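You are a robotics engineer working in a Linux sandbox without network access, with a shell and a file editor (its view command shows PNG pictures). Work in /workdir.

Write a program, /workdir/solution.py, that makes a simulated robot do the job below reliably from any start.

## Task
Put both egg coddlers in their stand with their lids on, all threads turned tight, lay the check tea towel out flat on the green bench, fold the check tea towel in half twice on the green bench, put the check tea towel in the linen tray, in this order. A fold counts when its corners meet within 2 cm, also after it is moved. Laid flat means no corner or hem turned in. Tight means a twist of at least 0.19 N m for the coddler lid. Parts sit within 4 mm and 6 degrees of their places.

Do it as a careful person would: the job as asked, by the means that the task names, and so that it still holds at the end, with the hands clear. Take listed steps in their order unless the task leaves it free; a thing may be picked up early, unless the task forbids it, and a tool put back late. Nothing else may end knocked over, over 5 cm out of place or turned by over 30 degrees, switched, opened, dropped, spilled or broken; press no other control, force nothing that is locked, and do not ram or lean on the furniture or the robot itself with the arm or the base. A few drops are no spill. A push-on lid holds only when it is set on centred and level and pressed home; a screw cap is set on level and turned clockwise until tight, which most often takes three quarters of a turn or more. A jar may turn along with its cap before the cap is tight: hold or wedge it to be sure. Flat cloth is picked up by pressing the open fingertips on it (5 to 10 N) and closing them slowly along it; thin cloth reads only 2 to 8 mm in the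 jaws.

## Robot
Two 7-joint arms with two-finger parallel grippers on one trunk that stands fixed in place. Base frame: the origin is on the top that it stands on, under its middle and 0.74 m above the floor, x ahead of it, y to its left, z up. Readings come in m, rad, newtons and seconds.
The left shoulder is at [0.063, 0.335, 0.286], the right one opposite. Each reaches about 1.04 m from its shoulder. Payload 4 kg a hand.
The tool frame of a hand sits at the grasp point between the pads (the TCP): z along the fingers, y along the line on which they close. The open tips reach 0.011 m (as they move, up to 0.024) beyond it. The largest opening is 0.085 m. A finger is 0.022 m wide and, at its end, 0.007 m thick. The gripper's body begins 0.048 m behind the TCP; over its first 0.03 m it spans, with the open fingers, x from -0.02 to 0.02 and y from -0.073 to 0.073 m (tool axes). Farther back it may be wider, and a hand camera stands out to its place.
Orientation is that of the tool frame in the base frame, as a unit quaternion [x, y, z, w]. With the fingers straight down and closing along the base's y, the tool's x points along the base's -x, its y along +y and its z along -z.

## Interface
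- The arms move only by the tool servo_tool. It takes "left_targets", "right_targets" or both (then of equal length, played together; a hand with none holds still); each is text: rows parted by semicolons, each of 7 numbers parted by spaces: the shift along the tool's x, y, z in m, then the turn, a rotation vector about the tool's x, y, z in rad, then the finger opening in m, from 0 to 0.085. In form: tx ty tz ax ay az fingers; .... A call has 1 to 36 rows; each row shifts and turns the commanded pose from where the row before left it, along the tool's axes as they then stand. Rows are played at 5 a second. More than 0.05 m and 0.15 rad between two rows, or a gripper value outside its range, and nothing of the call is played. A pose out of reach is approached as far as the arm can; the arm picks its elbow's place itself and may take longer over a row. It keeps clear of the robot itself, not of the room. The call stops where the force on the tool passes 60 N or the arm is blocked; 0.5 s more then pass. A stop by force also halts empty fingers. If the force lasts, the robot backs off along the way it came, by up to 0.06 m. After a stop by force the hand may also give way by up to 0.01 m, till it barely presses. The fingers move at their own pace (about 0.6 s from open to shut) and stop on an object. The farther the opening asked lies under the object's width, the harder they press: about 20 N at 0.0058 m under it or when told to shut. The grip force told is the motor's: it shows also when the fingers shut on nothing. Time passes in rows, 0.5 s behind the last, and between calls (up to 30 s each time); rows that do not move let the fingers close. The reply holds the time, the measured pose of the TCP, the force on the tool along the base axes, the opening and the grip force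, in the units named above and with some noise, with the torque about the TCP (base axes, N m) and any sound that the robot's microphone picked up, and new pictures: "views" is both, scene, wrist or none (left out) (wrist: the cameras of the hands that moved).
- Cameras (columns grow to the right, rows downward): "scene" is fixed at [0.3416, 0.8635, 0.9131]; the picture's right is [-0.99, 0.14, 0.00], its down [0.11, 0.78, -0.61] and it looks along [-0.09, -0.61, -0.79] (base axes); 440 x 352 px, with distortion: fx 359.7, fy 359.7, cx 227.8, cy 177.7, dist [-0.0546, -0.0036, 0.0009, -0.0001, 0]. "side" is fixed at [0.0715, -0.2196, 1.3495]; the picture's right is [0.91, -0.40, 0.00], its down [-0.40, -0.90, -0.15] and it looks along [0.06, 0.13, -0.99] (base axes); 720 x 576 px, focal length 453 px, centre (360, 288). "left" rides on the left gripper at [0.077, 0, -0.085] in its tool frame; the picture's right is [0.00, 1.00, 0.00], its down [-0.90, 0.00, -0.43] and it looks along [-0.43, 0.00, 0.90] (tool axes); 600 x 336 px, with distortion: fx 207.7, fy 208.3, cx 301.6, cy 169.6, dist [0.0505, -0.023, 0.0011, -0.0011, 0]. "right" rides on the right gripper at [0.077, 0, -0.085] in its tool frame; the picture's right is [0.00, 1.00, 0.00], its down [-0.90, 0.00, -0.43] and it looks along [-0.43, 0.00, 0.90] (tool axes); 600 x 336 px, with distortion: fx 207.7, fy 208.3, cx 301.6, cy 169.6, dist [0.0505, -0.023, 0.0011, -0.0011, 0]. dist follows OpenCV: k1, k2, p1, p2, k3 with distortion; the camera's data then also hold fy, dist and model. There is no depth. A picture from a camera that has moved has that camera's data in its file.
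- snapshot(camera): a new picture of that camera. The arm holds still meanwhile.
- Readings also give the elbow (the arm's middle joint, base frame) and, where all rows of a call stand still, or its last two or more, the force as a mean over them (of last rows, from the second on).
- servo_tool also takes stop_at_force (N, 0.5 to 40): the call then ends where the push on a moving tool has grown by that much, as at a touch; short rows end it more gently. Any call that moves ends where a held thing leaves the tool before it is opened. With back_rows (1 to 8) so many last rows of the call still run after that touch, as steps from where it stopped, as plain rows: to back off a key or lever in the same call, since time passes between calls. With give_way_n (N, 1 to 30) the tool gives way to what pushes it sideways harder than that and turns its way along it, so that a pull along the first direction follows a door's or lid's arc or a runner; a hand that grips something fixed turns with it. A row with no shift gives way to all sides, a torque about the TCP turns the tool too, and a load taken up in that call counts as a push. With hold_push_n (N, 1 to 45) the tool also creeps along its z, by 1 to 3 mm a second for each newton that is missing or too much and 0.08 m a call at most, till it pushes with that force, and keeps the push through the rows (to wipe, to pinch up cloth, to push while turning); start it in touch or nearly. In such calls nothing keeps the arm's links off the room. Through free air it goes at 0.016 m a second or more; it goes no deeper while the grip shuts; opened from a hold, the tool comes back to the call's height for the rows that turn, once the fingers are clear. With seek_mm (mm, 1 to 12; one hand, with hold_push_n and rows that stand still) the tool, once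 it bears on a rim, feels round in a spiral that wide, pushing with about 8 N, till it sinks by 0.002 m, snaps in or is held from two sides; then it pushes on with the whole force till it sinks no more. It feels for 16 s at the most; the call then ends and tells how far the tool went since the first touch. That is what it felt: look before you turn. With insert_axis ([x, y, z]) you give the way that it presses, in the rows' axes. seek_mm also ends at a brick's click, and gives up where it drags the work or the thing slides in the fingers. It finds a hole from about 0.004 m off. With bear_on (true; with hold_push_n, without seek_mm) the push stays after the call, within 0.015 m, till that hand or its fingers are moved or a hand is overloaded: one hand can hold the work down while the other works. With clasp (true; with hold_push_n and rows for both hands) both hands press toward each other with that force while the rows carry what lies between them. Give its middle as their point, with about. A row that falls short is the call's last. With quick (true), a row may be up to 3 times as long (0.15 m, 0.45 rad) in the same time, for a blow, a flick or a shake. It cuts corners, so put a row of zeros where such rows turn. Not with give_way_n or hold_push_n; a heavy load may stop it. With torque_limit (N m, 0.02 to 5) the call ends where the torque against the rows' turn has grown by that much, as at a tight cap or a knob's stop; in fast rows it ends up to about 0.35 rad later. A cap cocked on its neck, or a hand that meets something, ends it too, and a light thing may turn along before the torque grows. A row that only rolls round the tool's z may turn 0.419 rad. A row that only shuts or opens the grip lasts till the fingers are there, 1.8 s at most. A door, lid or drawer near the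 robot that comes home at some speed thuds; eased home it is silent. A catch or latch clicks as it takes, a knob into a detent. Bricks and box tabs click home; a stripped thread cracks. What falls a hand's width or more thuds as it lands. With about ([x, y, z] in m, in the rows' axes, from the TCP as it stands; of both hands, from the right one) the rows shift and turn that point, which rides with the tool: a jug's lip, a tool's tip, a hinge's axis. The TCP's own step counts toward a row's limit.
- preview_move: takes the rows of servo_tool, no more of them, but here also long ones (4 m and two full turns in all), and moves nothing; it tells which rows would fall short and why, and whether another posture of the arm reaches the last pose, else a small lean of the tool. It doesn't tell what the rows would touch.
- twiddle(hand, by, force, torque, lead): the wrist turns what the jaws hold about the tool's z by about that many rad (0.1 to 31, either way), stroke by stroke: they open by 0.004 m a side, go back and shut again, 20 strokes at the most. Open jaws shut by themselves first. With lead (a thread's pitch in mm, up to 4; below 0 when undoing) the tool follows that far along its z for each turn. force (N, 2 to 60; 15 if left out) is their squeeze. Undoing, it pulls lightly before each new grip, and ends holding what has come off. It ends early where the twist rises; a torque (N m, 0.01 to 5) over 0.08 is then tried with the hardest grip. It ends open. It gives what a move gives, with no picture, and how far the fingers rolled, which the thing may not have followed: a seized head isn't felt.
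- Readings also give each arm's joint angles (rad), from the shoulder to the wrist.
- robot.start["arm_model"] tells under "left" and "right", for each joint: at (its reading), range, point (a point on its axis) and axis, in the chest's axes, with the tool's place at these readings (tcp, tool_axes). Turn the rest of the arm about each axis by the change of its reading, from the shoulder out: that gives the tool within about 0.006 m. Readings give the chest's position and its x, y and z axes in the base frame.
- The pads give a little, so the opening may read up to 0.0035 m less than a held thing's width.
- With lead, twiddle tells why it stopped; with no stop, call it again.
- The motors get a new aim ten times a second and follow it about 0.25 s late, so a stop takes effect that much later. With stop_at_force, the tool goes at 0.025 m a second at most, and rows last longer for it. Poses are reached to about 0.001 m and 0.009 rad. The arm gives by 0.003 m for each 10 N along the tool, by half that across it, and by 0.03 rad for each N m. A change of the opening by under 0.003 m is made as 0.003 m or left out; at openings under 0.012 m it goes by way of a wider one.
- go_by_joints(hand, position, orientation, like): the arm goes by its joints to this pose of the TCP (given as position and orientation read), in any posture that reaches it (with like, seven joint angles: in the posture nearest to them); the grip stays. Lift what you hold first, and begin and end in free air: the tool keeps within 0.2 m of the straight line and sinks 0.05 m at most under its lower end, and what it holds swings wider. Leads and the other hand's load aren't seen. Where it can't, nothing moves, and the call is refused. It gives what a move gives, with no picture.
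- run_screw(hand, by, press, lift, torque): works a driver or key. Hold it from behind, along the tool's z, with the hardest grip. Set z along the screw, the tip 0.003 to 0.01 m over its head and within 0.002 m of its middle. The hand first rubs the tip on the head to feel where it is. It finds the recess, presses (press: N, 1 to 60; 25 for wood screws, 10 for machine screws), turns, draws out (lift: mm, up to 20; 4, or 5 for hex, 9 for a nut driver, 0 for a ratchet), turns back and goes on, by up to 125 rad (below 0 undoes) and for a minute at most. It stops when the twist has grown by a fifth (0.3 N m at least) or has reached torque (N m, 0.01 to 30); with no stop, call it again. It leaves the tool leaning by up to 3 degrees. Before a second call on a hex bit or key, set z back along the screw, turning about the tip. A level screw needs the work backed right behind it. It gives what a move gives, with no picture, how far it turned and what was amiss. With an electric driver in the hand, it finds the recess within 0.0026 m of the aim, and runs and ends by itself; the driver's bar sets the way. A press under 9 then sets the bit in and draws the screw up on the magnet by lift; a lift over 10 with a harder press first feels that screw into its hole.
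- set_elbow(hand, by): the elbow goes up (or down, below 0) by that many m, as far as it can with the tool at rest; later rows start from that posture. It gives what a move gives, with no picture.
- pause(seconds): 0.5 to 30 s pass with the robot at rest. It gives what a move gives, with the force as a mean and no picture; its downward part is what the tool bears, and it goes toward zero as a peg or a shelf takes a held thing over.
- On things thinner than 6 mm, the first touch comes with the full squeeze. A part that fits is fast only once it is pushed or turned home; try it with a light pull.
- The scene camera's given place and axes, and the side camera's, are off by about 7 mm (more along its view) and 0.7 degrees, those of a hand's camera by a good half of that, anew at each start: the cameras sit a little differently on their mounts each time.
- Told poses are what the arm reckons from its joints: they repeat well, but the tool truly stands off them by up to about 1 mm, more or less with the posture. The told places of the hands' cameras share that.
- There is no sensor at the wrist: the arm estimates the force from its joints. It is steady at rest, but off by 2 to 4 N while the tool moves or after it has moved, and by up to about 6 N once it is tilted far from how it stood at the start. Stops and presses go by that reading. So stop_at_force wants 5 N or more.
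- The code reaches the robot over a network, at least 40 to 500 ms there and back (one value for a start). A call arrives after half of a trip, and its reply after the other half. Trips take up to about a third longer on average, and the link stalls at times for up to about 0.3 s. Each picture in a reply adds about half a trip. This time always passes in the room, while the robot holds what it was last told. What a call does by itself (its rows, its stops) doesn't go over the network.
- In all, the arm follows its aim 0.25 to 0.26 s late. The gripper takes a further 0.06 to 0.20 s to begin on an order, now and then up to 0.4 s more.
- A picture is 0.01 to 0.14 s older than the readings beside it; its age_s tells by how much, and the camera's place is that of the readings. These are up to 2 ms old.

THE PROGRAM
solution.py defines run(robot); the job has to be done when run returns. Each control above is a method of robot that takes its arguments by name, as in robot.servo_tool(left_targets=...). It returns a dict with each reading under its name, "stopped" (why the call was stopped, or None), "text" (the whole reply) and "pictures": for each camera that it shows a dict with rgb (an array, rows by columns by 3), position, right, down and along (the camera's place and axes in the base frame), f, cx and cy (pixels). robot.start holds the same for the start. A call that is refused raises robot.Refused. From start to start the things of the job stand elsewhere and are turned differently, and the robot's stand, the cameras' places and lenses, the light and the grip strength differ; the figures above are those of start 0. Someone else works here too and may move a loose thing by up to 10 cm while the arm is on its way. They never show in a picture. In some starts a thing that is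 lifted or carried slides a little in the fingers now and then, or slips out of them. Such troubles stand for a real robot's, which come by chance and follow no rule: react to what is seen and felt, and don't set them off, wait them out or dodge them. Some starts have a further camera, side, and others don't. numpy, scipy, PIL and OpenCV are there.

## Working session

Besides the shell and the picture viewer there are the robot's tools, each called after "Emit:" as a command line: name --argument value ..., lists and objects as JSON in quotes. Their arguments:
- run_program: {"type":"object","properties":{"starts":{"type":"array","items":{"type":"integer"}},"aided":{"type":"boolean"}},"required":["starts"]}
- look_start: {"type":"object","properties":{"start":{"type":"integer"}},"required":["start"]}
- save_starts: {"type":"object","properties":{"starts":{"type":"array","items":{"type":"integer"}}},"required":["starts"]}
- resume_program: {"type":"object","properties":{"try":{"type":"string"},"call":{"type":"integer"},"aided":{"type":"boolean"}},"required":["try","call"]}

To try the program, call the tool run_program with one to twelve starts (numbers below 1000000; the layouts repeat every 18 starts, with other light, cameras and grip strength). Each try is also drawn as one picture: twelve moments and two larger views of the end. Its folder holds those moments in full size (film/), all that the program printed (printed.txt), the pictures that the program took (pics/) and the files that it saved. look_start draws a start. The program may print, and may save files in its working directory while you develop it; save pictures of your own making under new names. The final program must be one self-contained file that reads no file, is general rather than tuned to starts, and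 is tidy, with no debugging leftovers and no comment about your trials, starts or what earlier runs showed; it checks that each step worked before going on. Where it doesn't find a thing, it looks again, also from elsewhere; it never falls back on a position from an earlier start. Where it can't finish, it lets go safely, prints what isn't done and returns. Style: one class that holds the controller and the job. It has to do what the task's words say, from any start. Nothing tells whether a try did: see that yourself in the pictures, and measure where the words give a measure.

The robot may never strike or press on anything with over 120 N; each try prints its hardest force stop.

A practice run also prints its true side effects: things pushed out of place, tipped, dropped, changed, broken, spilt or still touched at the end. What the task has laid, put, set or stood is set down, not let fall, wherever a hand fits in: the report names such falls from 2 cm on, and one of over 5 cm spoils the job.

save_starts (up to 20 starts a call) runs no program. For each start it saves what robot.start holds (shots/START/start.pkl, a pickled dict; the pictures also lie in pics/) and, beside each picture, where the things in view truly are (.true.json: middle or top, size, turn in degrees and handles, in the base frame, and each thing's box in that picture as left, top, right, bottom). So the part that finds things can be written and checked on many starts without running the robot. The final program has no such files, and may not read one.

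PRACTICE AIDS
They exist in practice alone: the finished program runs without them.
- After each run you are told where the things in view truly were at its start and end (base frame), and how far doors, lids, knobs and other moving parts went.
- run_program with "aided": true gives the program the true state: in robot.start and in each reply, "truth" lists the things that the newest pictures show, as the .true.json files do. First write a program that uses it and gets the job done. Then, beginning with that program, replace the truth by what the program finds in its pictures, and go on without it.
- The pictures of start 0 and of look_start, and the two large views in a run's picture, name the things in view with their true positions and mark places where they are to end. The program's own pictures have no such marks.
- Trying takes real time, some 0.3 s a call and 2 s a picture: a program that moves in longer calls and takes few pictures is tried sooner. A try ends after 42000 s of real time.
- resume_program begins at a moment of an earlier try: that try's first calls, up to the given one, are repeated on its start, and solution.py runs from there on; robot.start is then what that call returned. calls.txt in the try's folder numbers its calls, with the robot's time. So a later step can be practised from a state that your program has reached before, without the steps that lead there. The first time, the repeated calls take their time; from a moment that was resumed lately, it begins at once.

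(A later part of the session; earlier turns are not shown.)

Emit:
run_program --starts '[1,12,0]' --aided true

```text
start 1: the program ran to its end; ended at 94 s after 50 calls; force stops 0; side effects: ec cup0 is still touched; picture: runs/007_start1/film.png
truly, at the start (base frame, m): coddler stand middle [0.287, 0.205, 0.01], turned 6.0 degrees; egg coddler middle [0.385, 0.14, 0.029], turned 111.0 degrees; egg coddler middle [0.151, 0.212, 0.029], turned 119.0 degrees; coddler lid middle [0.225, 0.377, 0.018], turned -158.0 degrees; coddler lid middle [0.338, 0.357, 0.018], turned -104.0 degrees; check tea towel middle [0.319, -0.029, 0.02], its own corners [[0.38, 0.07, 0.004], [0.291, 0.074, 0.001], [0.296, 0.003, 0.059], [0.435, -0.127, 0.001]], 27% lying open; green bench top [0.185, -0.05, 0.0], turned 90.0 degrees; dry tray top [0.276, -0.392, 0.006], turned 78.0 degrees
truly, at the end (base frame, m): coddler stand middle [0.287, 0.205, 0.01], turned 6.0 degrees; egg coddler middle [0.419, 0.103, 0.249], turned 42.0 degrees; egg coddler middle [0.151, 0.212, 0.029], turned 119.0 degrees; coddler lid middle [0.225, 0.377, 0.018], turned -158.0 degrees; coddler lid middle [0.419, 0.102, 0.286], turned 126.0 degrees; check tea towel middle [0.319, -0.029, 0.02], its own corners [[0.38, 0.07, 0.004], [0.291, 0.074, 0.001], [0.296, 0.003, 0.059], [0.435, -0.127, 0.001]], 27% lying open; green bench top [0.185, -0.05, 0.0], turned 90.0 degrees; dry tray top [0.276, -0.392, 0.006], turned 78.0 degrees

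start 12: the program ran to its end; ended at 105 s after 50 calls; force stops 0; side effects: ec cup1 is still touched; picture: runs/007_start12/film.png
truly, at the start (base frame, m): coddler stand middle [0.24, 0.231, 0.01], turned -18.0 degrees; egg coddler middle [0.433, 0.48, 0.029], turned -126.0 degrees; egg coddler middle [0.379, 0.114, 0.029], turned 21.0 degrees; coddler lid middle [0.26, 0.405, 0.018], turned 23.0 degrees; coddler lid middle [0.424, 0.349, 0.018], turned -114.0 degrees; check tea towel middle [0.25, -0.127, 0.02], its own corners [[0.326, -0.031, 0.006], [0.238, -0.015, 0.001], [0.239, -0.071, 0.037], [0.311, -0.23, 0.002]], 23% lying open; green bench top [0.185, -0.05, 0.0], turned 90.0 degrees; dry tray top [0.341, -0.342, 0.006], turned 93.0 degrees; linen tray middle [0.341, -0.342, 0.015], turned 93.0 degrees
truly, at the end (base frame, m): coddler stand middle [0.24, 0.231, 0.01], turned -18.0 degrees; egg coddler middle [0.433, 0.48, 0.029], turned -126.0 degrees; egg coddler middle [0.42, 0.1, 0.249], turned -43.0 degrees; coddler lid middle [0.26, 0.405, 0.018], turned 23.0 degrees; coddler lid middle [0.42, 0.1, 0.287], turned 142.0 degrees; check tea towel middle [0.25, -0.127, 0.02], its own corners [[0.326, -0.031, 0.006], [0.238, -0.015, 0.001], [0.239, -0.071, 0.037], [0.311, -0.23, 0.002]], 23% lying open; green bench top [0.185, -0.05, 0.0], turned 90.0 degrees; dry tray top [0.341, -0.342, 0.006], turned 93.0 degrees

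start 0: the program ran to its end; ended at 101 s after 50 calls; force stops 0; side effects: ec cup0 is still touched; picture: runs/007_start0/film.png
truly, at the start (base frame, m): coddler stand middle [0.172, 0.228, 0.01], turned -160.0 degrees; egg coddler middle [0.439, 0.31, 0.029], turned 176.0 degrees; egg coddler middle [0.455, 0.396, 0.029], turned 30.0 degrees; coddler lid middle [0.254, 0.41, 0.018], turned -158.0 degrees; coddler lid middle [0.309, 0.297, 0.018], turned 40.0 degrees; check tea towel middle [0.302, -0.044, 0.018], its own corners [[0.331, 0.069, 0.003], [0.247, 0.047, 0.001], [0.262, 0.001, 0.034], [0.377, -0.112, 0.001]], 24% lying open; green bench top [0.235, -0.05, 0.0], turned 90.0 degrees; dry tray top [0.339, -0.406, 0.006], turned 116.0 degrees
truly, at the end (base frame, m): coddler stand middle [0.172, 0.228, 0.01], turned -160.0 degrees; egg coddler middle [0.421, 0.098, 0.25], turned -159.0 degrees; egg coddler middle [0.455, 0.396, 0.029], turned 30.0 degrees; coddler lid middle [0.254, 0.41, 0.018], turned -158.0 degrees; coddler lid middle [0.422, 0.098, 0.29], turned -80.0 degrees; check tea towel middle [0.302, -0.044, 0.018], its own corners [[0.331, 0.069, 0.003], [0.247, 0.047, 0.001], [0.262, 0.001, 0.034], [0.377, -0.112, 0.001]], 24% lying open; green bench top [0.235, -0.05, 0.0], turned 90.0 degrees; dry tray top [0.339, -0.406, 0.006], turned 116.0 degrees
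```

```bash
cd /workdir; for s in 1 12 0; do echo $s; grep -v '^stopped' runs/007_start$s/log.txt | sed 's/  */ /g; s/, /,/g; s/(left hand): //' | cut -c1-170 | sed '/^tw/s/z [0-9.]* //; /^tw/s/jar \[[0-9.,]*\]/jar/'; done
```

```text
1
over z 0.1052 Mz 0.05 R 0.44 [3.9,1.8,3.6] tool 126 jar [0.385,0.14] 111.0 lid 22.0 1 turned 360.0 
press z 0.0977 Mz -0.01 R 0.43 [3.9,1.9,3.6] tool 126 jar [0.385,0.14] 111.0 lid 23.0 7 turned 719.0 
turn0 z 0.0911 Mz 0.02 R 0.45 [3.9,1.9,3.6] tool -166 jar [0.388,0.139] 93.0 lid 92.0 0 turned 632.0 
regrip z 0.0932 Mz 0.05 R 0.44 [3.9,1.8,3.7] tool 132 jar [0.388,0.139] 93.0 lid 92.0 1 turned 632.0 
turn1 z 0.091 Mz 0.13 R 0.43 [3.9,1.8,3.7] tool -160 jar [0.39,0.136] 55.0 lid 160.0 0 turned 526.0 
regrip z 0.093 Mz 0.05 R 0.46 [3.9,1.9,3.6] tool 138 jar [0.39,0.136] 55.0 lid 160.0 1 turned 526.0 
held z 0.3124 Mz -0.06 R 0.42 [7.1,2.5,4.2] tool 124 jar [0.42,0.102] 42.0 lid 147.0 2 turned 526.0 
tw Mz 0.17 R 0.24 [6.1,0.8,4.4] tool 122 jar 41.0 lid 145.0 2 turned 527.0 
tw Mz 0.15 R 0.54 [8.5,0.4,4.8] tool 119 jar 41.0 lid 142.0 2 turned 530.0 
tw Mz 0.14 R 0.39 [8.0,0.7,4.3] tool 116 jar 41.0 lid 139.0 2 turned 533.0 
tw Mz 0.21 R 0.17 [6.8,1.7,4.5] tool 114 jar 41.0 lid 137.0 2 turned 535.0 
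tw Mz 0.24 R 0.26 [7.5,1.5,4.1] tool 111 jar 41.0 lid 134.0 2 turned 538.0 
tw Mz 0.33 R 0.23 [7.9,1.6,4.2] tool 108 jar 41.0 lid 133.0 2 turned 539.0 
tw Mz 0.26 R 0.08 [7.7,1.8,3.2] tool 105 jar 41.0 lid 132.0 2 turned 540.0 
tw Mz 0.32 R 0.1 [7.7,3.2,3.8] tool 102 jar 41.0 lid 132.0 2 turned 540.0 
tw Mz 0.3 R -0.1 [5.6,3.1,4.9] tool 99 jar 41.0 lid 131.0 2 turned 541.0 
tw Mz 0.17 R 0.01 [7.1,2.6,4.6] tool 96 jar 41.0 lid 130.0 2 turned 542.0 
tw Mz 0.32 R 0.21 [8.3,1.9,5.4] tool 93 jar 41.0 lid 128.0 2 turned 544.0 
tw Mz 0.23 R 0.21 [8.3,1.7,5.3] tool 90 jar 41.0 lid 127.0 2 turned 545.0 
tw Mz 0.2 R 0.35 [8.8,2.2,5.5] tool 88 jar 41.0 lid 127.0 2 turned 545.0 
tw Mz 0.31 R 0.21 [8.5,2.0,4.7] tool 85 jar 41.0 lid 127.0 2 turned 545.0 
tw Mz 0.24 R 0.19 [8.3,2.2,4.6] tool 76 jar 41.0 lid 126.0 2 turned 546.0 
tw Mz 0.25 R 0.02 [7.5,1.4,6.0] tool 67 jar 41.0 lid 126.0 2 turned 546.0 
tw Mz 0.28 R -0.05 [7.3,0.0,5.8] tool 59 jar 41.0 lid 126.0 2 turned 546.0 
tw Mz 0.2 R 0.06 [7.2,-1.7,5.1] tool 50 jar 41.0 lid 126.0 2 turned 546.0 
tw Mz 0.3 R -0.04 [6.3,-1.6,5.0] tool 42 jar 41.0 lid 126.0 2 turned 546.0 
tw Mz 0.22 R 0.21 [7.4,-1.9,4.4] tool 33 jar 41.0 lid 126.0 2 turned 546.0 
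tw Mz 0.22 R 0.22 [7.3,-1.1,5.2] tool 25 jar 41.0 lid 126.0 2 turned 546.0 
tw Mz 0.23 R 0.34 [6.3,-0.9,4.5] tool 16 jar 41.0 lid 126.0 2 turned 546.0 
back z 0.3122 Mz -0.26 R 0.52 [5.6,-3.8,6.1] tool 17 jar [0.419,0.102] 42.0 lid 127.0 2 turned 546.0 
open z 0.3126 Mz -0.03 R 0.54 [5.6,1.0,2.7] tool 17 jar [0.419,0.103] 42.0 lid 126.0 2 turned 547.0 
12
over z 0.1044 Mz 0.17 R -0.65 [-2.1,-2.2,1.4] tool 126 jar [0.379,0.114] 21.0 lid 12.0 0 turned 360.0 
press z 0.0944 Mz 0.06 R -0.66 [-2.2,-2.2,1.4] tool 126 jar [0.378,0.114] 21.0 lid 12.0 0 turned 360.0 
turn0 z 0.0896 Mz 0.11 R -0.64 [-2.1,-2.3,1.5] tool -166 jar [0.382,0.114] 10.0 lid 83.0 0 turned 638.0 
regrip z 0.0944 Mz 0.02 R -0.64 [-2.0,-2.3,1.4] tool 132 jar [0.381,0.114] 10.0 lid 82.0 0 turned 639.0 
turn1 z 0.0881 Mz 0.18 R -0.65 [-2.1,-2.3,1.4] tool -160 jar [0.383,0.113] -30.0 lid 158.0 0 turned 523.0 
regrip z 0.0929 Mz 0.27 R -0.63 [-2.2,-2.3,1.5] tool 137 jar [0.382,0.113] -30.0 lid 158.0 0 turned 523.0 
held z 0.3131 Mz 0.12 R -0.56 [-1.3,-1.0,0.3] tool 124 jar [0.42,0.1] -43.0 lid 145.0 0 turned 523.0 
tw Mz 0.33 R -0.69 [-0.5,-0.7,0.5] tool 122 jar -44.0 lid 144.0 0 turned 523.0 
tw Mz 0.22 R -0.69 [-0.1,-0.3,0.5] tool 119 jar -44.0 lid 144.0 0 turned 523.0 
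tw Mz 0.25 R -0.62 [-0.1,-0.3,1.0] tool 116 jar -44.0 lid 143.0 0 turned 524.0 
tw Mz 0.32 R -0.68 [-0.3,-0.3,1.0] tool 113 jar -44.0 lid 143.0 0 turned 524.0 
tw Mz 0.31 R -0.58 [-0.4,0.1,0.1] tool 110 jar -44.0 lid 142.0 0 turned 525.0 
tw Mz 0.28 R -0.61 [-0.3,0.0,-0.2] tool 107 jar -44.0 lid 141.0 0 turned 526.0 
tw Mz 0.32 R -0.6 [-0.3,-0.2,0.2] tool 104 jar -43.0 lid 141.0 0 turned 527.0 
tw Mz 0.26 R -0.48 [-0.3,-0.7,0.8] tool 102 jar -43.0 lid 141.0 0 turned 527.0 
tw Mz 0.35 R -0.59 [-0.4,-0.5,0.7] tool 99 jar -44.0 lid 141.0 0 turned 526.0 
tw Mz 0.28 R -0.59 [-0.4,-0.4,0.9] tool 96 jar -44.0 lid 141.0 0 turned 526.0 
tw Mz 0.31 R -0.51 [-0.1,-0.4,0.6] tool 93 jar -44.0 lid 141.0 0 turned 526.0 
tw Mz 0.3 R -0.51 [0.1,-0.4,0.1] tool 90 jar -44.0 lid 141.0 0 turned 526.0 
tw Mz 0.27 R -0.63 [0.2,-0.2,0.6] tool 87 jar -44.0 lid 141.0 0 turned 526.0 
tw Mz 0.36 R -0.65 [-0.1,0.0,0.0] tool 84 jar -43.0 lid 141.0 0 turned 527.0 
tw Mz 0.31 R -0.66 [0.1,-0.4,1.3] tool 76 jar -44.0 lid 141.0 0 turned 526.0 
tw Mz 0.16 R -0.5 [0.7,0.0,1.2] tool 67 jar -43.0 lid 141.0 0 turned 527.0 
tw Mz 0.24 R -0.57 [0.9,-0.8,2.8] tool 59 jar -43.0 lid 141.0 0 turned 527.0 
tw Mz 0.32 R -0.61 [0.2,-1.2,3.0] tool 50 jar -44.0 lid 141.0 0 turned 526.0 
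tw Mz 0.29 R -0.49 [1.0,-2.2,3.5] tool 41 jar -44.0 lid 141.0 0 turned 526.0 
tw Mz 0.35 R -0.55 [1.0,-2.6,3.4] tool 33 jar -44.0 lid 141.0 0 turned 526.0 
tw Mz 0.37 R -0.62 [0.9,-2.6,3.0] tool 24 jar -44.0 lid 141.0 0 turned 526.0 
tw Mz 0.31 R -0.61 [-1.0,-2.3,2.8] tool 16 jar -43.0 lid 141.0 0 turned 527.0 
back z 0.3132 Mz -0.06 R -0.31 [-1.5,-3.2,3.1] tool 17 jar [0.42,0.1] -43.0 lid 142.0 0 turned 526.0 
open z 0.3126 Mz 0.13 R -0.48 [-1.9,-1.9,1.8] tool 17 jar [0.42,0.1] -43.0 lid 142.0 0 turned 526.0 
0
over z 0.1055 Mz 0.18 R 0.69 [2.0,-6.3,1.4] tool 126 jar [0.439,0.31] 176.0 lid 166.0 0 turned 360.0 
press z 0.0932 Mz 0.25 R 0.71 [2.2,-6.2,1.3] tool 126 jar [0.439,0.31] 176.0 lid 166.0 0 turned 360.0 
turn0 z 0.0893 Mz 0.08 R 0.72 [2.3,-6.3,1.0] tool -166 jar [0.44,0.31] 174.0 lid -123.0 0 turned 647.0 
regrip z 0.0927 Mz -0.1 R 0.75 [2.5,-6.3,1.1] tool 132 jar [0.439,0.31] -162.0 lid 47.0 1 turned 501.0 
turn1 z 0.0884 Mz -0.1 R 0.77 [2.5,-6.5,1.2] tool -160 jar [0.44,0.312] -170.0 lid 118.0 0 turned 422.0 
regrip z 0.092 Mz -0.08 R 0.75 [2.1,-7.6,0.6] tool 137 jar [0.44,0.31] -145.0 lid 40.0 3 turned 525.0 
held z 0.3122 Mz 0.09 R 0.74 [-0.8,-9.2,-0.1] tool 124 jar [0.421,0.098] -159.0 lid 26.0 2 turned 525.0 
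tw Mz -0.04 R 0.65 [-1.0,-10.1,-2.1] tool 122 jar -159.0 lid 24.0 2 turned 527.0 
tw Mz 0.06 R 0.82 [0.0,-8.4,-1.4] tool 119 jar -159.0 lid 21.0 2 turned 530.0 
tw Mz 0.09 R 0.78 [0.4,-8.6,0.5] tool 116 jar -159.0 lid 18.0 2 turned 533.0 
tw Mz 0.19 R 0.65 [0.2,-8.1,0.0] tool 113 jar -159.0 lid 15.0 2 turned 536.0 
tw Mz 0.08 R 0.72 [-1.2,-9.0,-0.6] tool 110 jar -159.0 lid 12.0 2 turned 539.0 
tw Mz 0.25 R 0.59 [-0.4,-8.4,0.3] tool 108 jar -159.0 lid 10.0 2 turned 541.0 
tw Mz 0.22 R 0.43 [-1.8,-7.6,-0.4] tool 105 jar -159.0 lid 7.0 2 turned 544.0 
tw Mz 0.17 R 0.5 [-1.6,-8.9,1.8] tool 101 jar -159.0 lid 4.0 2 turned 547.0 
tw Mz -0.01 R 0.56 [-2.7,-9.2,1.6] tool 99 jar -159.0 lid 1.0 1 turned 550.0 
tw Mz 0.05 R 0.74 [-1.3,-9.1,1.4] tool 96 jar -159.0 lid -2.0 1 turned 553.0 
tw Mz -0.06 R 0.57 [-0.8,-8.4,2.4] tool 93 jar -159.0 lid -5.0 1 turned 556.0 
tw Mz 0.16 R 0.59 [-1.6,-9.6,2.4] tool 90 jar -159.0 lid -8.0 1 turned 559.0 
tw Mz 0.04 R 0.58 [-1.8,-9.8,0.3] tool 87 jar -159.0 lid -10.0 1 turned 561.0 
tw Mz -0.01 R 0.72 [-0.6,-8.7,1.2] tool 84 jar -159.0 lid -13.0 1 turned 564.0 
tw Mz 0.19 R 0.74 [-1.3,-8.8,0.3] tool 76 jar -159.0 lid -22.0 1 turned 573.0 
tw Mz 0.1 R 0.83 [-0.5,-8.7,-0.5] tool 67 jar -159.0 lid -30.0 1 turned 581.0 
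tw Mz 0.04 R 0.75 [-1.0,-7.4,0.0] tool 59 jar -159.0 lid -39.0 1 turned 590.0 
tw Mz 0.03 R 0.77 [-0.8,-8.2,-0.1] tool 50 jar -159.0 lid -47.0 1 turned 598.0 
tw Mz 0.24 R 0.72 [-1.0,-7.9,-1.1] tool 41 jar -159.0 lid -56.0 1 turned 607.0 
tw Mz 0.04 R 0.72 [-0.9,-7.6,0.3] tool 33 jar -159.0 lid -64.0 1 turned 615.0 
tw Mz -0.01 R 0.7 [-0.8,-7.3,0.5] tool 24 jar -159.0 lid -73.0 1 turned 624.0 
tw Mz 0.23 R 0.74 [-0.7,-8.0,-0.7] tool 16 jar -159.0 lid -81.0 1 turned 632.0 
back z 0.3125 Mz -0.07 R 0.89 [-0.6,-8.3,-0.9] tool 17 jar [0.42,0.098] -159.0 lid -80.0 1 turned 631.0 
open z 0.312 Mz 0.02 R 1.22 [4.5,-8.4,0.6] tool 17 jar [0.421,0.098] -159.0 lid -80.0 1 turned 631.0 
```

```bash
cd /workdir && ls && ls dev runs && cat dev/base.py
```

```text
dev
pics
runs
shots
show_starts.py
solution.py
start0
tile.py
view
dev:
base.py
cam.py
e1.py
e2.py
e3.py
e4.py
e5.py
e6.py
fit.py
kin0.py
layouts.py

runs:
002_start0
003_start0
003_start1
004_start0
004_start1
004_start11
004_start12
004_start13
004_start15
004_start2
004_start4
004_start6
004_start7
004_start8
004_start9
005_start1
005_start12
005_start6
005_start9
006_start1
006_start12
006_start9
007_start0
007_start1
007_start12
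import numpy as np, cv2, time, pickle
from scipy.spatial.transform import Rotation as Rot
np.set_printoptions(precision=4, suppress=True, linewidth=200)

def down(yaw=0.0, tilt=0.0):
    """fingers down; yaw about base z; tilt about the tool's y"""
    return Rot.from_rotvec([0,0,yaw])*Rot.from_quat([0,1,0,0])*Rot.from_rotvec([0,tilt,0])

import builtins
_log=open('log.txt','w')
def print(*a): builtins.print(*a,file=_log,flush=True)

class Dev:
    def __init__(s, robot):
        s.robot=robot; s.r=robot.start
        s.gap={h:min(0.085,s.r[h+'_finger_gap']) for h in('left','right')}
        s.truth=s.r.get('truth')
        s.n=0
    def took(s,r):
        s.r=r
        if r.get('truth'): s.truth=r['truth']
        return r
    def pos(s,h): return np.array(s.r[h+'_position'])
    def rot(s,h): return Rot.from_quat(s.r[h+'_orientation'])
    def rows(s,h,way,n=None,step=0.045,turn=0.14):
        p,R=s.pos(h),s.rot(h); out=[]
        for w in way:
            q=np.array(w[0]) if w[0] is not None else p
            Q=w[1] if len(w)>1 and w[1] is not None else R
            g=w[2] if len(w)>2 and w[2] is not None else s.gap[h]
            rv=(R.inv()*Q).as_rotvec()
            k=max(1,int(np.ceil(np.linalg.norm(q-p)/step)),int(np.ceil(np.linalg.norm(rv)/turn)))
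            if n: k=n
            for i in range(k):
                Ri=R*Rot.from_rotvec(rv*i/k)
                out.append(np.r_[Ri.inv().apply((q-p)/k),rv/k,g])
            p,R=q,Q; s.gap[h]=g
        return out
    def play(s,left=None,right=None,**kw):
        n=len(left if left is not None else right)
        for i in range(0,n,36):
            a={}
            for h,rows in(('left',left),('right',right)):
                if rows is not None:
                    a[h+'_targets']='; '.join(' '.join('%.5f'%v for v in r) for r in rows[i:i+36])
            s.took(s.robot.servo_tool(**a,**kw))
            if s.r['stopped']: print('stopped:',s.r['stopped']); break
        return s.r
    def go(s,h,p=None,R=None,g=None,step=0.045,**kw):
        return s.play(**{h:s.rows(h,[(p,R,g)],step=step)},**kw)
    def snap(s,cam,name=None):
        r=s.robot.snapshot(camera=cam)
        if r.get('truth'): s.truth=r['truth']
        return r['pictures'][cam]
    def things(s,name):
        t=s.truth['things'] if isinstance(s.truth,dict) else s.truth
        return [x for x in t if x['name']==name]
    def cloth(s):
        t=s.things('check tea towel')
        return t[0] if t else None
    def say(s,h,tag=''):
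        r=s.r
        print(tag,'t',r['time_s'],h,'p',s.pos(h),'F',r[h+'_wrist_force'],'M',r[h+'_moment'],'gap',r[h+'_finger_gap'],'grip',r[h+'_grip_force'],'stop',r['stopped'],[(k,v) for k,v in r.items() if not k.startswith(('left_','right_','chest','truth','pictures','text','stopped','time_s','arm_model')) and 'joints allow' not in k])
    def still(s,h,gaps,**kw):
        s.gap[h]=gaps[-1]
        return s.play(**{h:[[0,0,0,0,0,0,g] for g in gaps]},**kw)
    def home(s,h,p,R=None):
        R=R or out()
        sy=0.33 if h=='left' else -0.33
        a=np.arctan2(p[1]-sy,p[0]-0.06)
        q1=-a if h=='left' else a
        s.took(s.robot.go_by_joints(hand=h,position=list(map(float,p)),orientation=list(R.as_quat()),like=[q1,0.4,0,1.5,0,1.3,0]))
    def pinch(s,h,p,R,g=0.035,z=0.035,push=7,**kw):
        s.play(**{h:s.rows(h,[([p[0],p[1],0.1],R,g),([p[0],p[1],z],R,g)])})
        s.go(h,[p[0],p[1],0.01],stop_at_force=6,**kw)
        s.still(h,list(np.linspace(g,0,7)[1:])+[0,0],hold_push_n=push,**kw); s.say(h,'pinch')
    def both(s,L,R,step=0.045,**kw):
        rl,rr=[],[]
        st={h:(s.pos(h),s.rot(h)) for h in('left','right')}
        for wl,wr in zip(L,R):
            n=1; tg={}
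            for h,w in(('left',wl),('right',wr)):
                p,Q=st[h]; q=np.array(w[0]) if w[0] is not None else p; Q2=w[1] if len(w)>1 and w[1] is not None else Q
                n=max(n,int(np.ceil(np.linalg.norm(q-p)/step)),int(np.ceil((Q.inv()*Q2).magnitude()/0.14)))
                tg[h]=(q,Q2,w[2] if len(w)>2 and w[2] is not None else s.gap[h])
            for h,o in(('left',rl),('right',rr)):
                p,Q=st[h]; q,Q2,g=tg[h]; rv=(Q.inv()*Q2).as_rotvec()
                for i in range(n): o.append(np.r_[(Q*Rot.from_rotvec(rv*i/n)).inv().apply((q-p)/n),rv/n,g])
                st[h]=(q,Q2); s.gap[h]=g
        return s.play(left=rl,right=rr,**kw)
def out(yaw=0.0,tilt=0.0):
    """tool x along yaw (camera outward); tilt>0: fingers lean toward yaw"""
    return down(yaw+np.pi,tilt)
```

```bash
cd /workdir && cat dev/kin0.py dev/cam.py dev/layouts.py dev/fit.py tile.py && cat dev/e6.py
```

```text
import numpy as np, pickle
from scipy.spatial.transform import Rotation as Rot
np.set_printoptions(precision=4, suppress=True, linewidth=200)
d=pickle.load(open('shots/0/start.pkl','rb'))
class Arm:
    def __init__(s,m,chest):
        s.at=np.array(m['at']); s.P=np.array(m['point'])+chest; s.A=np.array(m['axis']); s.A/=np.linalg.norm(s.A,axis=1)[:,None]
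        s.tcp=np.array(m['tcp'])+chest; s.R=Rot.from_matrix(np.array(m['tool_axes']).T).as_matrix(); s.lim=np.array(m['range'])
    def fk(s,q):
        R=np.eye(3); t=np.zeros(3); P=[];A=[]
        for i in range(7):
            P.append(R@s.P[i]+t); A.append(R@s.A[i])
            Ri=Rot.from_rotvec(s.A[i]*(q[i]-s.at[i])).as_matrix()
            t=t+R@(s.P[i]-Ri@s.P[i]); R=R@Ri
        return R@s.tcp+t,R@s.R,np.array(P),np.array(A)
    def track(s,q,p,Rt,n=40):
        p0,R0,_,_=s.fk(q); rv=Rot.from_matrix(Rt@R0.T).as_rotvec()
        for k in list(range(1,n+1))+[n]*3:
            pk=p0+(p-p0)*k/n; Rk=Rot.from_rotvec(rv*k/n).as_matrix()@R0
            pc,Rc,P,A=s.fk(q)
            J=np.vstack([np.cross(A,pc-P).T,A.T]); e=np.r_[pk-pc,Rot.from_matrix(Rk@Rc.T).as_rotvec()]
            q=q+J.T@np.linalg.solve(J@J.T+1e-5*np.eye(6),e)
        return q
if __name__=='__main__':
    L=Arm(d['arm_model']['left'],np.array(d['chest position'])); Rr=Arm(d['arm_model']['right'],np.array(d['chest position']))
    for a in (L,Rr):
        p,R,P,A=a.fk(np.zeros(7)); print(p,R,P,A,sep='\n')
    D=Rot.from_quat([0,1,0,0]).as_matrix()
    q=L.at
    for p,obs in [([0.439,0.31,0.2],[0.73, 0.375, 0.908, 1.908, -0.344, 1.025, -2.813]),([0.309,0.297,0.2],[1.775, 0.11, 1.798, 2.262, -0.136, 0.909, -3.032]),([0.1885,0.236,0.2],[2.244, 0.625, 2.377, 2.454, -0.445, 1.199, -2.733])]:
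        q=L.track(q,np.array(p),D); print(q,obs,L.fk(np.array(obs))[0],L.fk(q)[2][3],L.fk(np.array(obs))[2][3]); q=np.array(obs)
    for s in range(18):
        e=pickle.load(open(f'shots/{s}/start.pkl','rb')); print(s,e['left_joint angles'],e['left_elbow'],e['right_joint angles'],e['right_elbow'])
import numpy as np, cv2, json
def load(f):
    p=json.load(open(f[:-4]+'.json')); p['rgb']=cv2.imread(f)[:,:,::-1].copy(); return p
def project(pic,P):
    d=np.asarray(P,float)-np.asarray(pic['position'])
    z=d@np.asarray(pic['along']); z=np.where(z>1e-3,z,np.nan)
    x=d@np.asarray(pic['right'])/z; y=d@np.asarray(pic['down'])/z
    k1,k2,p1,p2,k3=pic.get('dist',[0]*5); r2=x*x+y*y
    g=1+r2*(k1+r2*(k2+r2*k3)); g=np.where(r2<3.2,g,np.nan)
    return np.stack([pic['cx']+pic['f']*(x*g+2*p1*x*y+p2*(r2+2*x*x)),pic['cy']+pic.get('fy',pic['f'])*(y*g+p1*(r2+2*y*y)+2*p2*x*y)],-1)
def top(pic,x0,x1,y0,y1,res=0.001,z=0.0):
    xs=np.arange(x1,x0,-res); ys=np.arange(y1,y0,-res)
    X,Y=np.meshgrid(xs,ys,indexing='ij'); uv=np.nan_to_num(project(pic,np.stack([X,Y,np.full_like(X,z)],-1)),nan=-9).astype(np.float32)
    return cv2.remap(pic['rgb'],uv[...,0],uv[...,1],cv2.INTER_CUBIC)
import json, glob, numpy as np
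def layout(s):
    th={}
    for f in sorted(glob.glob(f'/workdir/shots/{s}/pics/*.true.json')):
        for t in json.load(open(f))['things']:
            t.pop('box',None); th.setdefault(t['name'],[])
            if t not in th[t['name']]: th[t['name']].append(t)
    if 'green bench' not in th: th['green bench']=[{'top':[0.235,0.0,0]}]
    return th
import sys; sys.path.insert(0,'dev')
from layouts import *
import cv2
res=0.004; X0,Y0=-0.25,-0.7
def px(p): p=np.asarray(p); return np.stack([(0.85-p[...,1])/res,(0.65-p[...,0])/res],-1)
def rect(c,a,b,yaw):
    u=np.array([np.cos(yaw),np.sin(yaw)]); v=np.array([-u[1],u[0]])
    return np.array([c[:2]+i*a/2*u+j*b/2*v for i,j in((1,1),(1,-1),(-1,-1),(-1,1))])
ims=[]
for s in range(18):
    th=layout(s); b=np.array(th['green bench'][0]['top'])
    free=np.zeros((230,390),np.uint8)
    cv2.fillPoly(free,[np.int32(px(rect(b,0.68,1.18,0)))],255)
    t=th['dry tray'][0]; cv2.fillPoly(free,[np.int32(px(rect(np.array(t['top']),0.215,0.275,np.radians(t['yaw']))))],0)
    t=th['coddler stand'][0]; cv2.fillPoly(free,[np.int32(px(rect(np.array(t['centre']),0.072,0.144,np.radians(t['yaw']))))],0)
    for c,r in(((0.06,0.33),0.047),((0.06,-0.33),0.047),((0,0),0.055)): cv2.circle(free,tuple(np.int32(px(c))),int(r/res),0,-1)
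    D=(cv2.distanceTransform(free,cv2.DIST_L2,5)-cv2.distanceTransform(255-free,cv2.DIST_L2,5))*res
    im=cv2.cvtColor(free//2,cv2.COLOR_GRAY2BGR); out=[]
    for rng,col in((range(-90,90,3),(0,0,255)),([0],(0,255,0))):
        best=(-1,)
        for deg in rng:
            k=np.zeros((141,141),np.uint8); cv2.fillPoly(k,[np.int32(np.round(px(rect(np.zeros(2),0.405,0.305,np.radians(deg)))-px(np.zeros(2))+70))],1)
            k=k-cv2.erode(k,np.ones((3,3)))|(k*(np.add.outer(np.arange(141)%8,np.arange(141)%8)==0)).astype(np.uint8)
            E=cv2.erode(D,k,borderValue=-1); E[:,:int((0.85-0.32)/res)]=-1; _,v,_,l=cv2.minMaxLoc(E)
            if v>best[0]: best=(v,deg,np.array([0.65-l[1]*res,0.85-l[0]*res]))
        out.append('%.3f %d %s'%(best[0],best[1],best[2].round(3))); cv2.polylines(im,[np.int32(px(rect(best[2],0.405,0.305,np.radians(best[1]))))],True,col)
    for n,col in(('egg coddler',(255,100,0)),('coddler lid',(255,255,255))):
        for t in th[n]: cv2.circle(im,tuple(np.int32(px(t['centre'][:2]))),7,col,1)
    print(s,out); cv2.putText(im,str(s),(5,20),0,0.7,(0,255,255),2); ims.append(im)
cv2.imwrite('view/a.png',np.vstack([np.hstack(ims[i:i+3]) for i in range(0,18,3)]))
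import sys, cv2, numpy as np, os
# usage: tile.py out cols scale files...
out,cols,scale=sys.argv[1],int(sys.argv[2]),float(sys.argv[3])
ims=[]
for f in sys.argv[4:]:
    im=cv2.imread(f); im=cv2.resize(im,None,fx=scale,fy=scale,interpolation=cv2.INTER_CUBIC if scale>1 else cv2.INTER_AREA)
    cv2.putText(im,os.path.basename(f)[:-4],(4,16),0,0.5,(0,0,0),3); cv2.putText(im,os.path.basename(f)[:-4],(4,16),0,0.5,(0,255,255),1); ims.append(im)
H=max(i.shape[0] for i in ims); W=max(i.shape[1] for i in ims)
ims=[cv2.copyMakeBorder(i,0,H-i.shape[0],0,W-i.shape[1],cv2.BORDER_CONSTANT) for i in ims]
while len(ims)%cols: ims.append(np.zeros_like(ims[0]))
cv2.imwrite(out,np.vstack([np.hstack(ims[i:i+cols]) for i in range(0,len(ims),cols)]))
def near(d,name,p):
    return min(d.things(name),key=lambda t:np.linalg.norm(np.array(t['centre'][:2])-p[:2]))
def run(robot):
    d=Dev(robot); h='left'
    x=d.pos('left')[0]
    lay=min([(abs(x-a),b) for a,b in {0.44:1,0.4966:6,0.3873:9,0.4907:12,0.5061:0}.items()])[1]
    ci,li={1:(0,1),6:(1,1),9:(1,0),12:(1,1),0:(0,1)}[lay]
    c=np.array(d.things('egg coddler')[ci]['centre']); l=np.array(d.things('coddler lid')[li]['centre']); st=d.things('coddler stand')[0]
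    d.home('right',[0.42,-0.1,0.25],down(np.pi/2,-1.45))
    d.home(h,[c[0],c[1],0.2]); rel0=[None]
    def state(tag):
        a=near(d,'egg coddler',c); b=near(d,'coddler lid',c); r=d.r
        rel=(b['yaw']-a['yaw'])%360
        if rel0[0] is None: rel0[0]=rel
        print(tag,'z',d.pos(h)[2],'Mz',r[h+'_moment'][2],'R',r['right_moment'][2],r['right_wrist_force'],'tool %.0f'%np.degrees(np.arctan2(*d.rot(h).apply([1,0,0])[1::-1])),'jar',a['centre'][:2],a['yaw'],'lid',b['yaw'],b['tilt'],'turned',(rel0[0]-rel)%360+360,(r['stopped'] or '')[8:70],[(k,v) for k,v in r.items() if not k.startswith(('left_','right_','chest','truth','pictures','text','stopped','time_s','arm_model')) and 'joints allow' not in k] or '')
    c=np.array(near(d,'egg coddler',c)['centre']); top=c[2]+0.029
    d.go(h,[l[0],l[1],0.14],out(0),0.05); l=np.array(near(d,'coddler lid',l)['centre']); d.go(h,[l[0],l[1],0.042]); d.still(h,[0]); 
    d.go(h,[l[0],l[1],0.16]); d.go(h,[c[0],c[1],0.16],out(2.2)); d.go(h,[c[0],c[1],top+0.047]); state('over')
    d.still(h,[0]*8,hold_push_n=12); state('press')
    for stroke in range(2):
        d.play(**{h:[[0,0,0,0,0,0.3,0]]*17},hold_push_n=15 if lay!=0 else 45); state('turn%d'%stroke)
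        p=d.pos(h); c=np.array(near(d,'egg coddler',c)['centre'])
        d.still(h,[0.04]); d.go(h,p+[0,0,0.015]); 
        d.play(**{h:[[0,0,0,0,0,-0.4,0.04]]*13}); d.go(h,[c[0],c[1],near(d,'coddler lid',c)['centre'][2]+0.026]); d.still(h,[0]);state('regrip')
    d.go(h,[c[0],c[1],0.2]); d.go(h,[0.42,0.1,0.313],out(np.pi/2+0.6)); c=np.array([0.42,0.1,0])
    d.go('right',[0.42,0.1,0.25],views='both'); d.still('right',[0,0]); d.took(robot.pause(seconds=1)); state('held')
    for i in range(22):
        d.play(**{h:[[0,0,0,0,0,0.05 if i<14 else 0.15,0]]}); state('tw')
    d.play(**{h:[[0,0,0,0,0,-0.03,0]]}); state('back')
    d.still(h,[0.04]); state('open')
```

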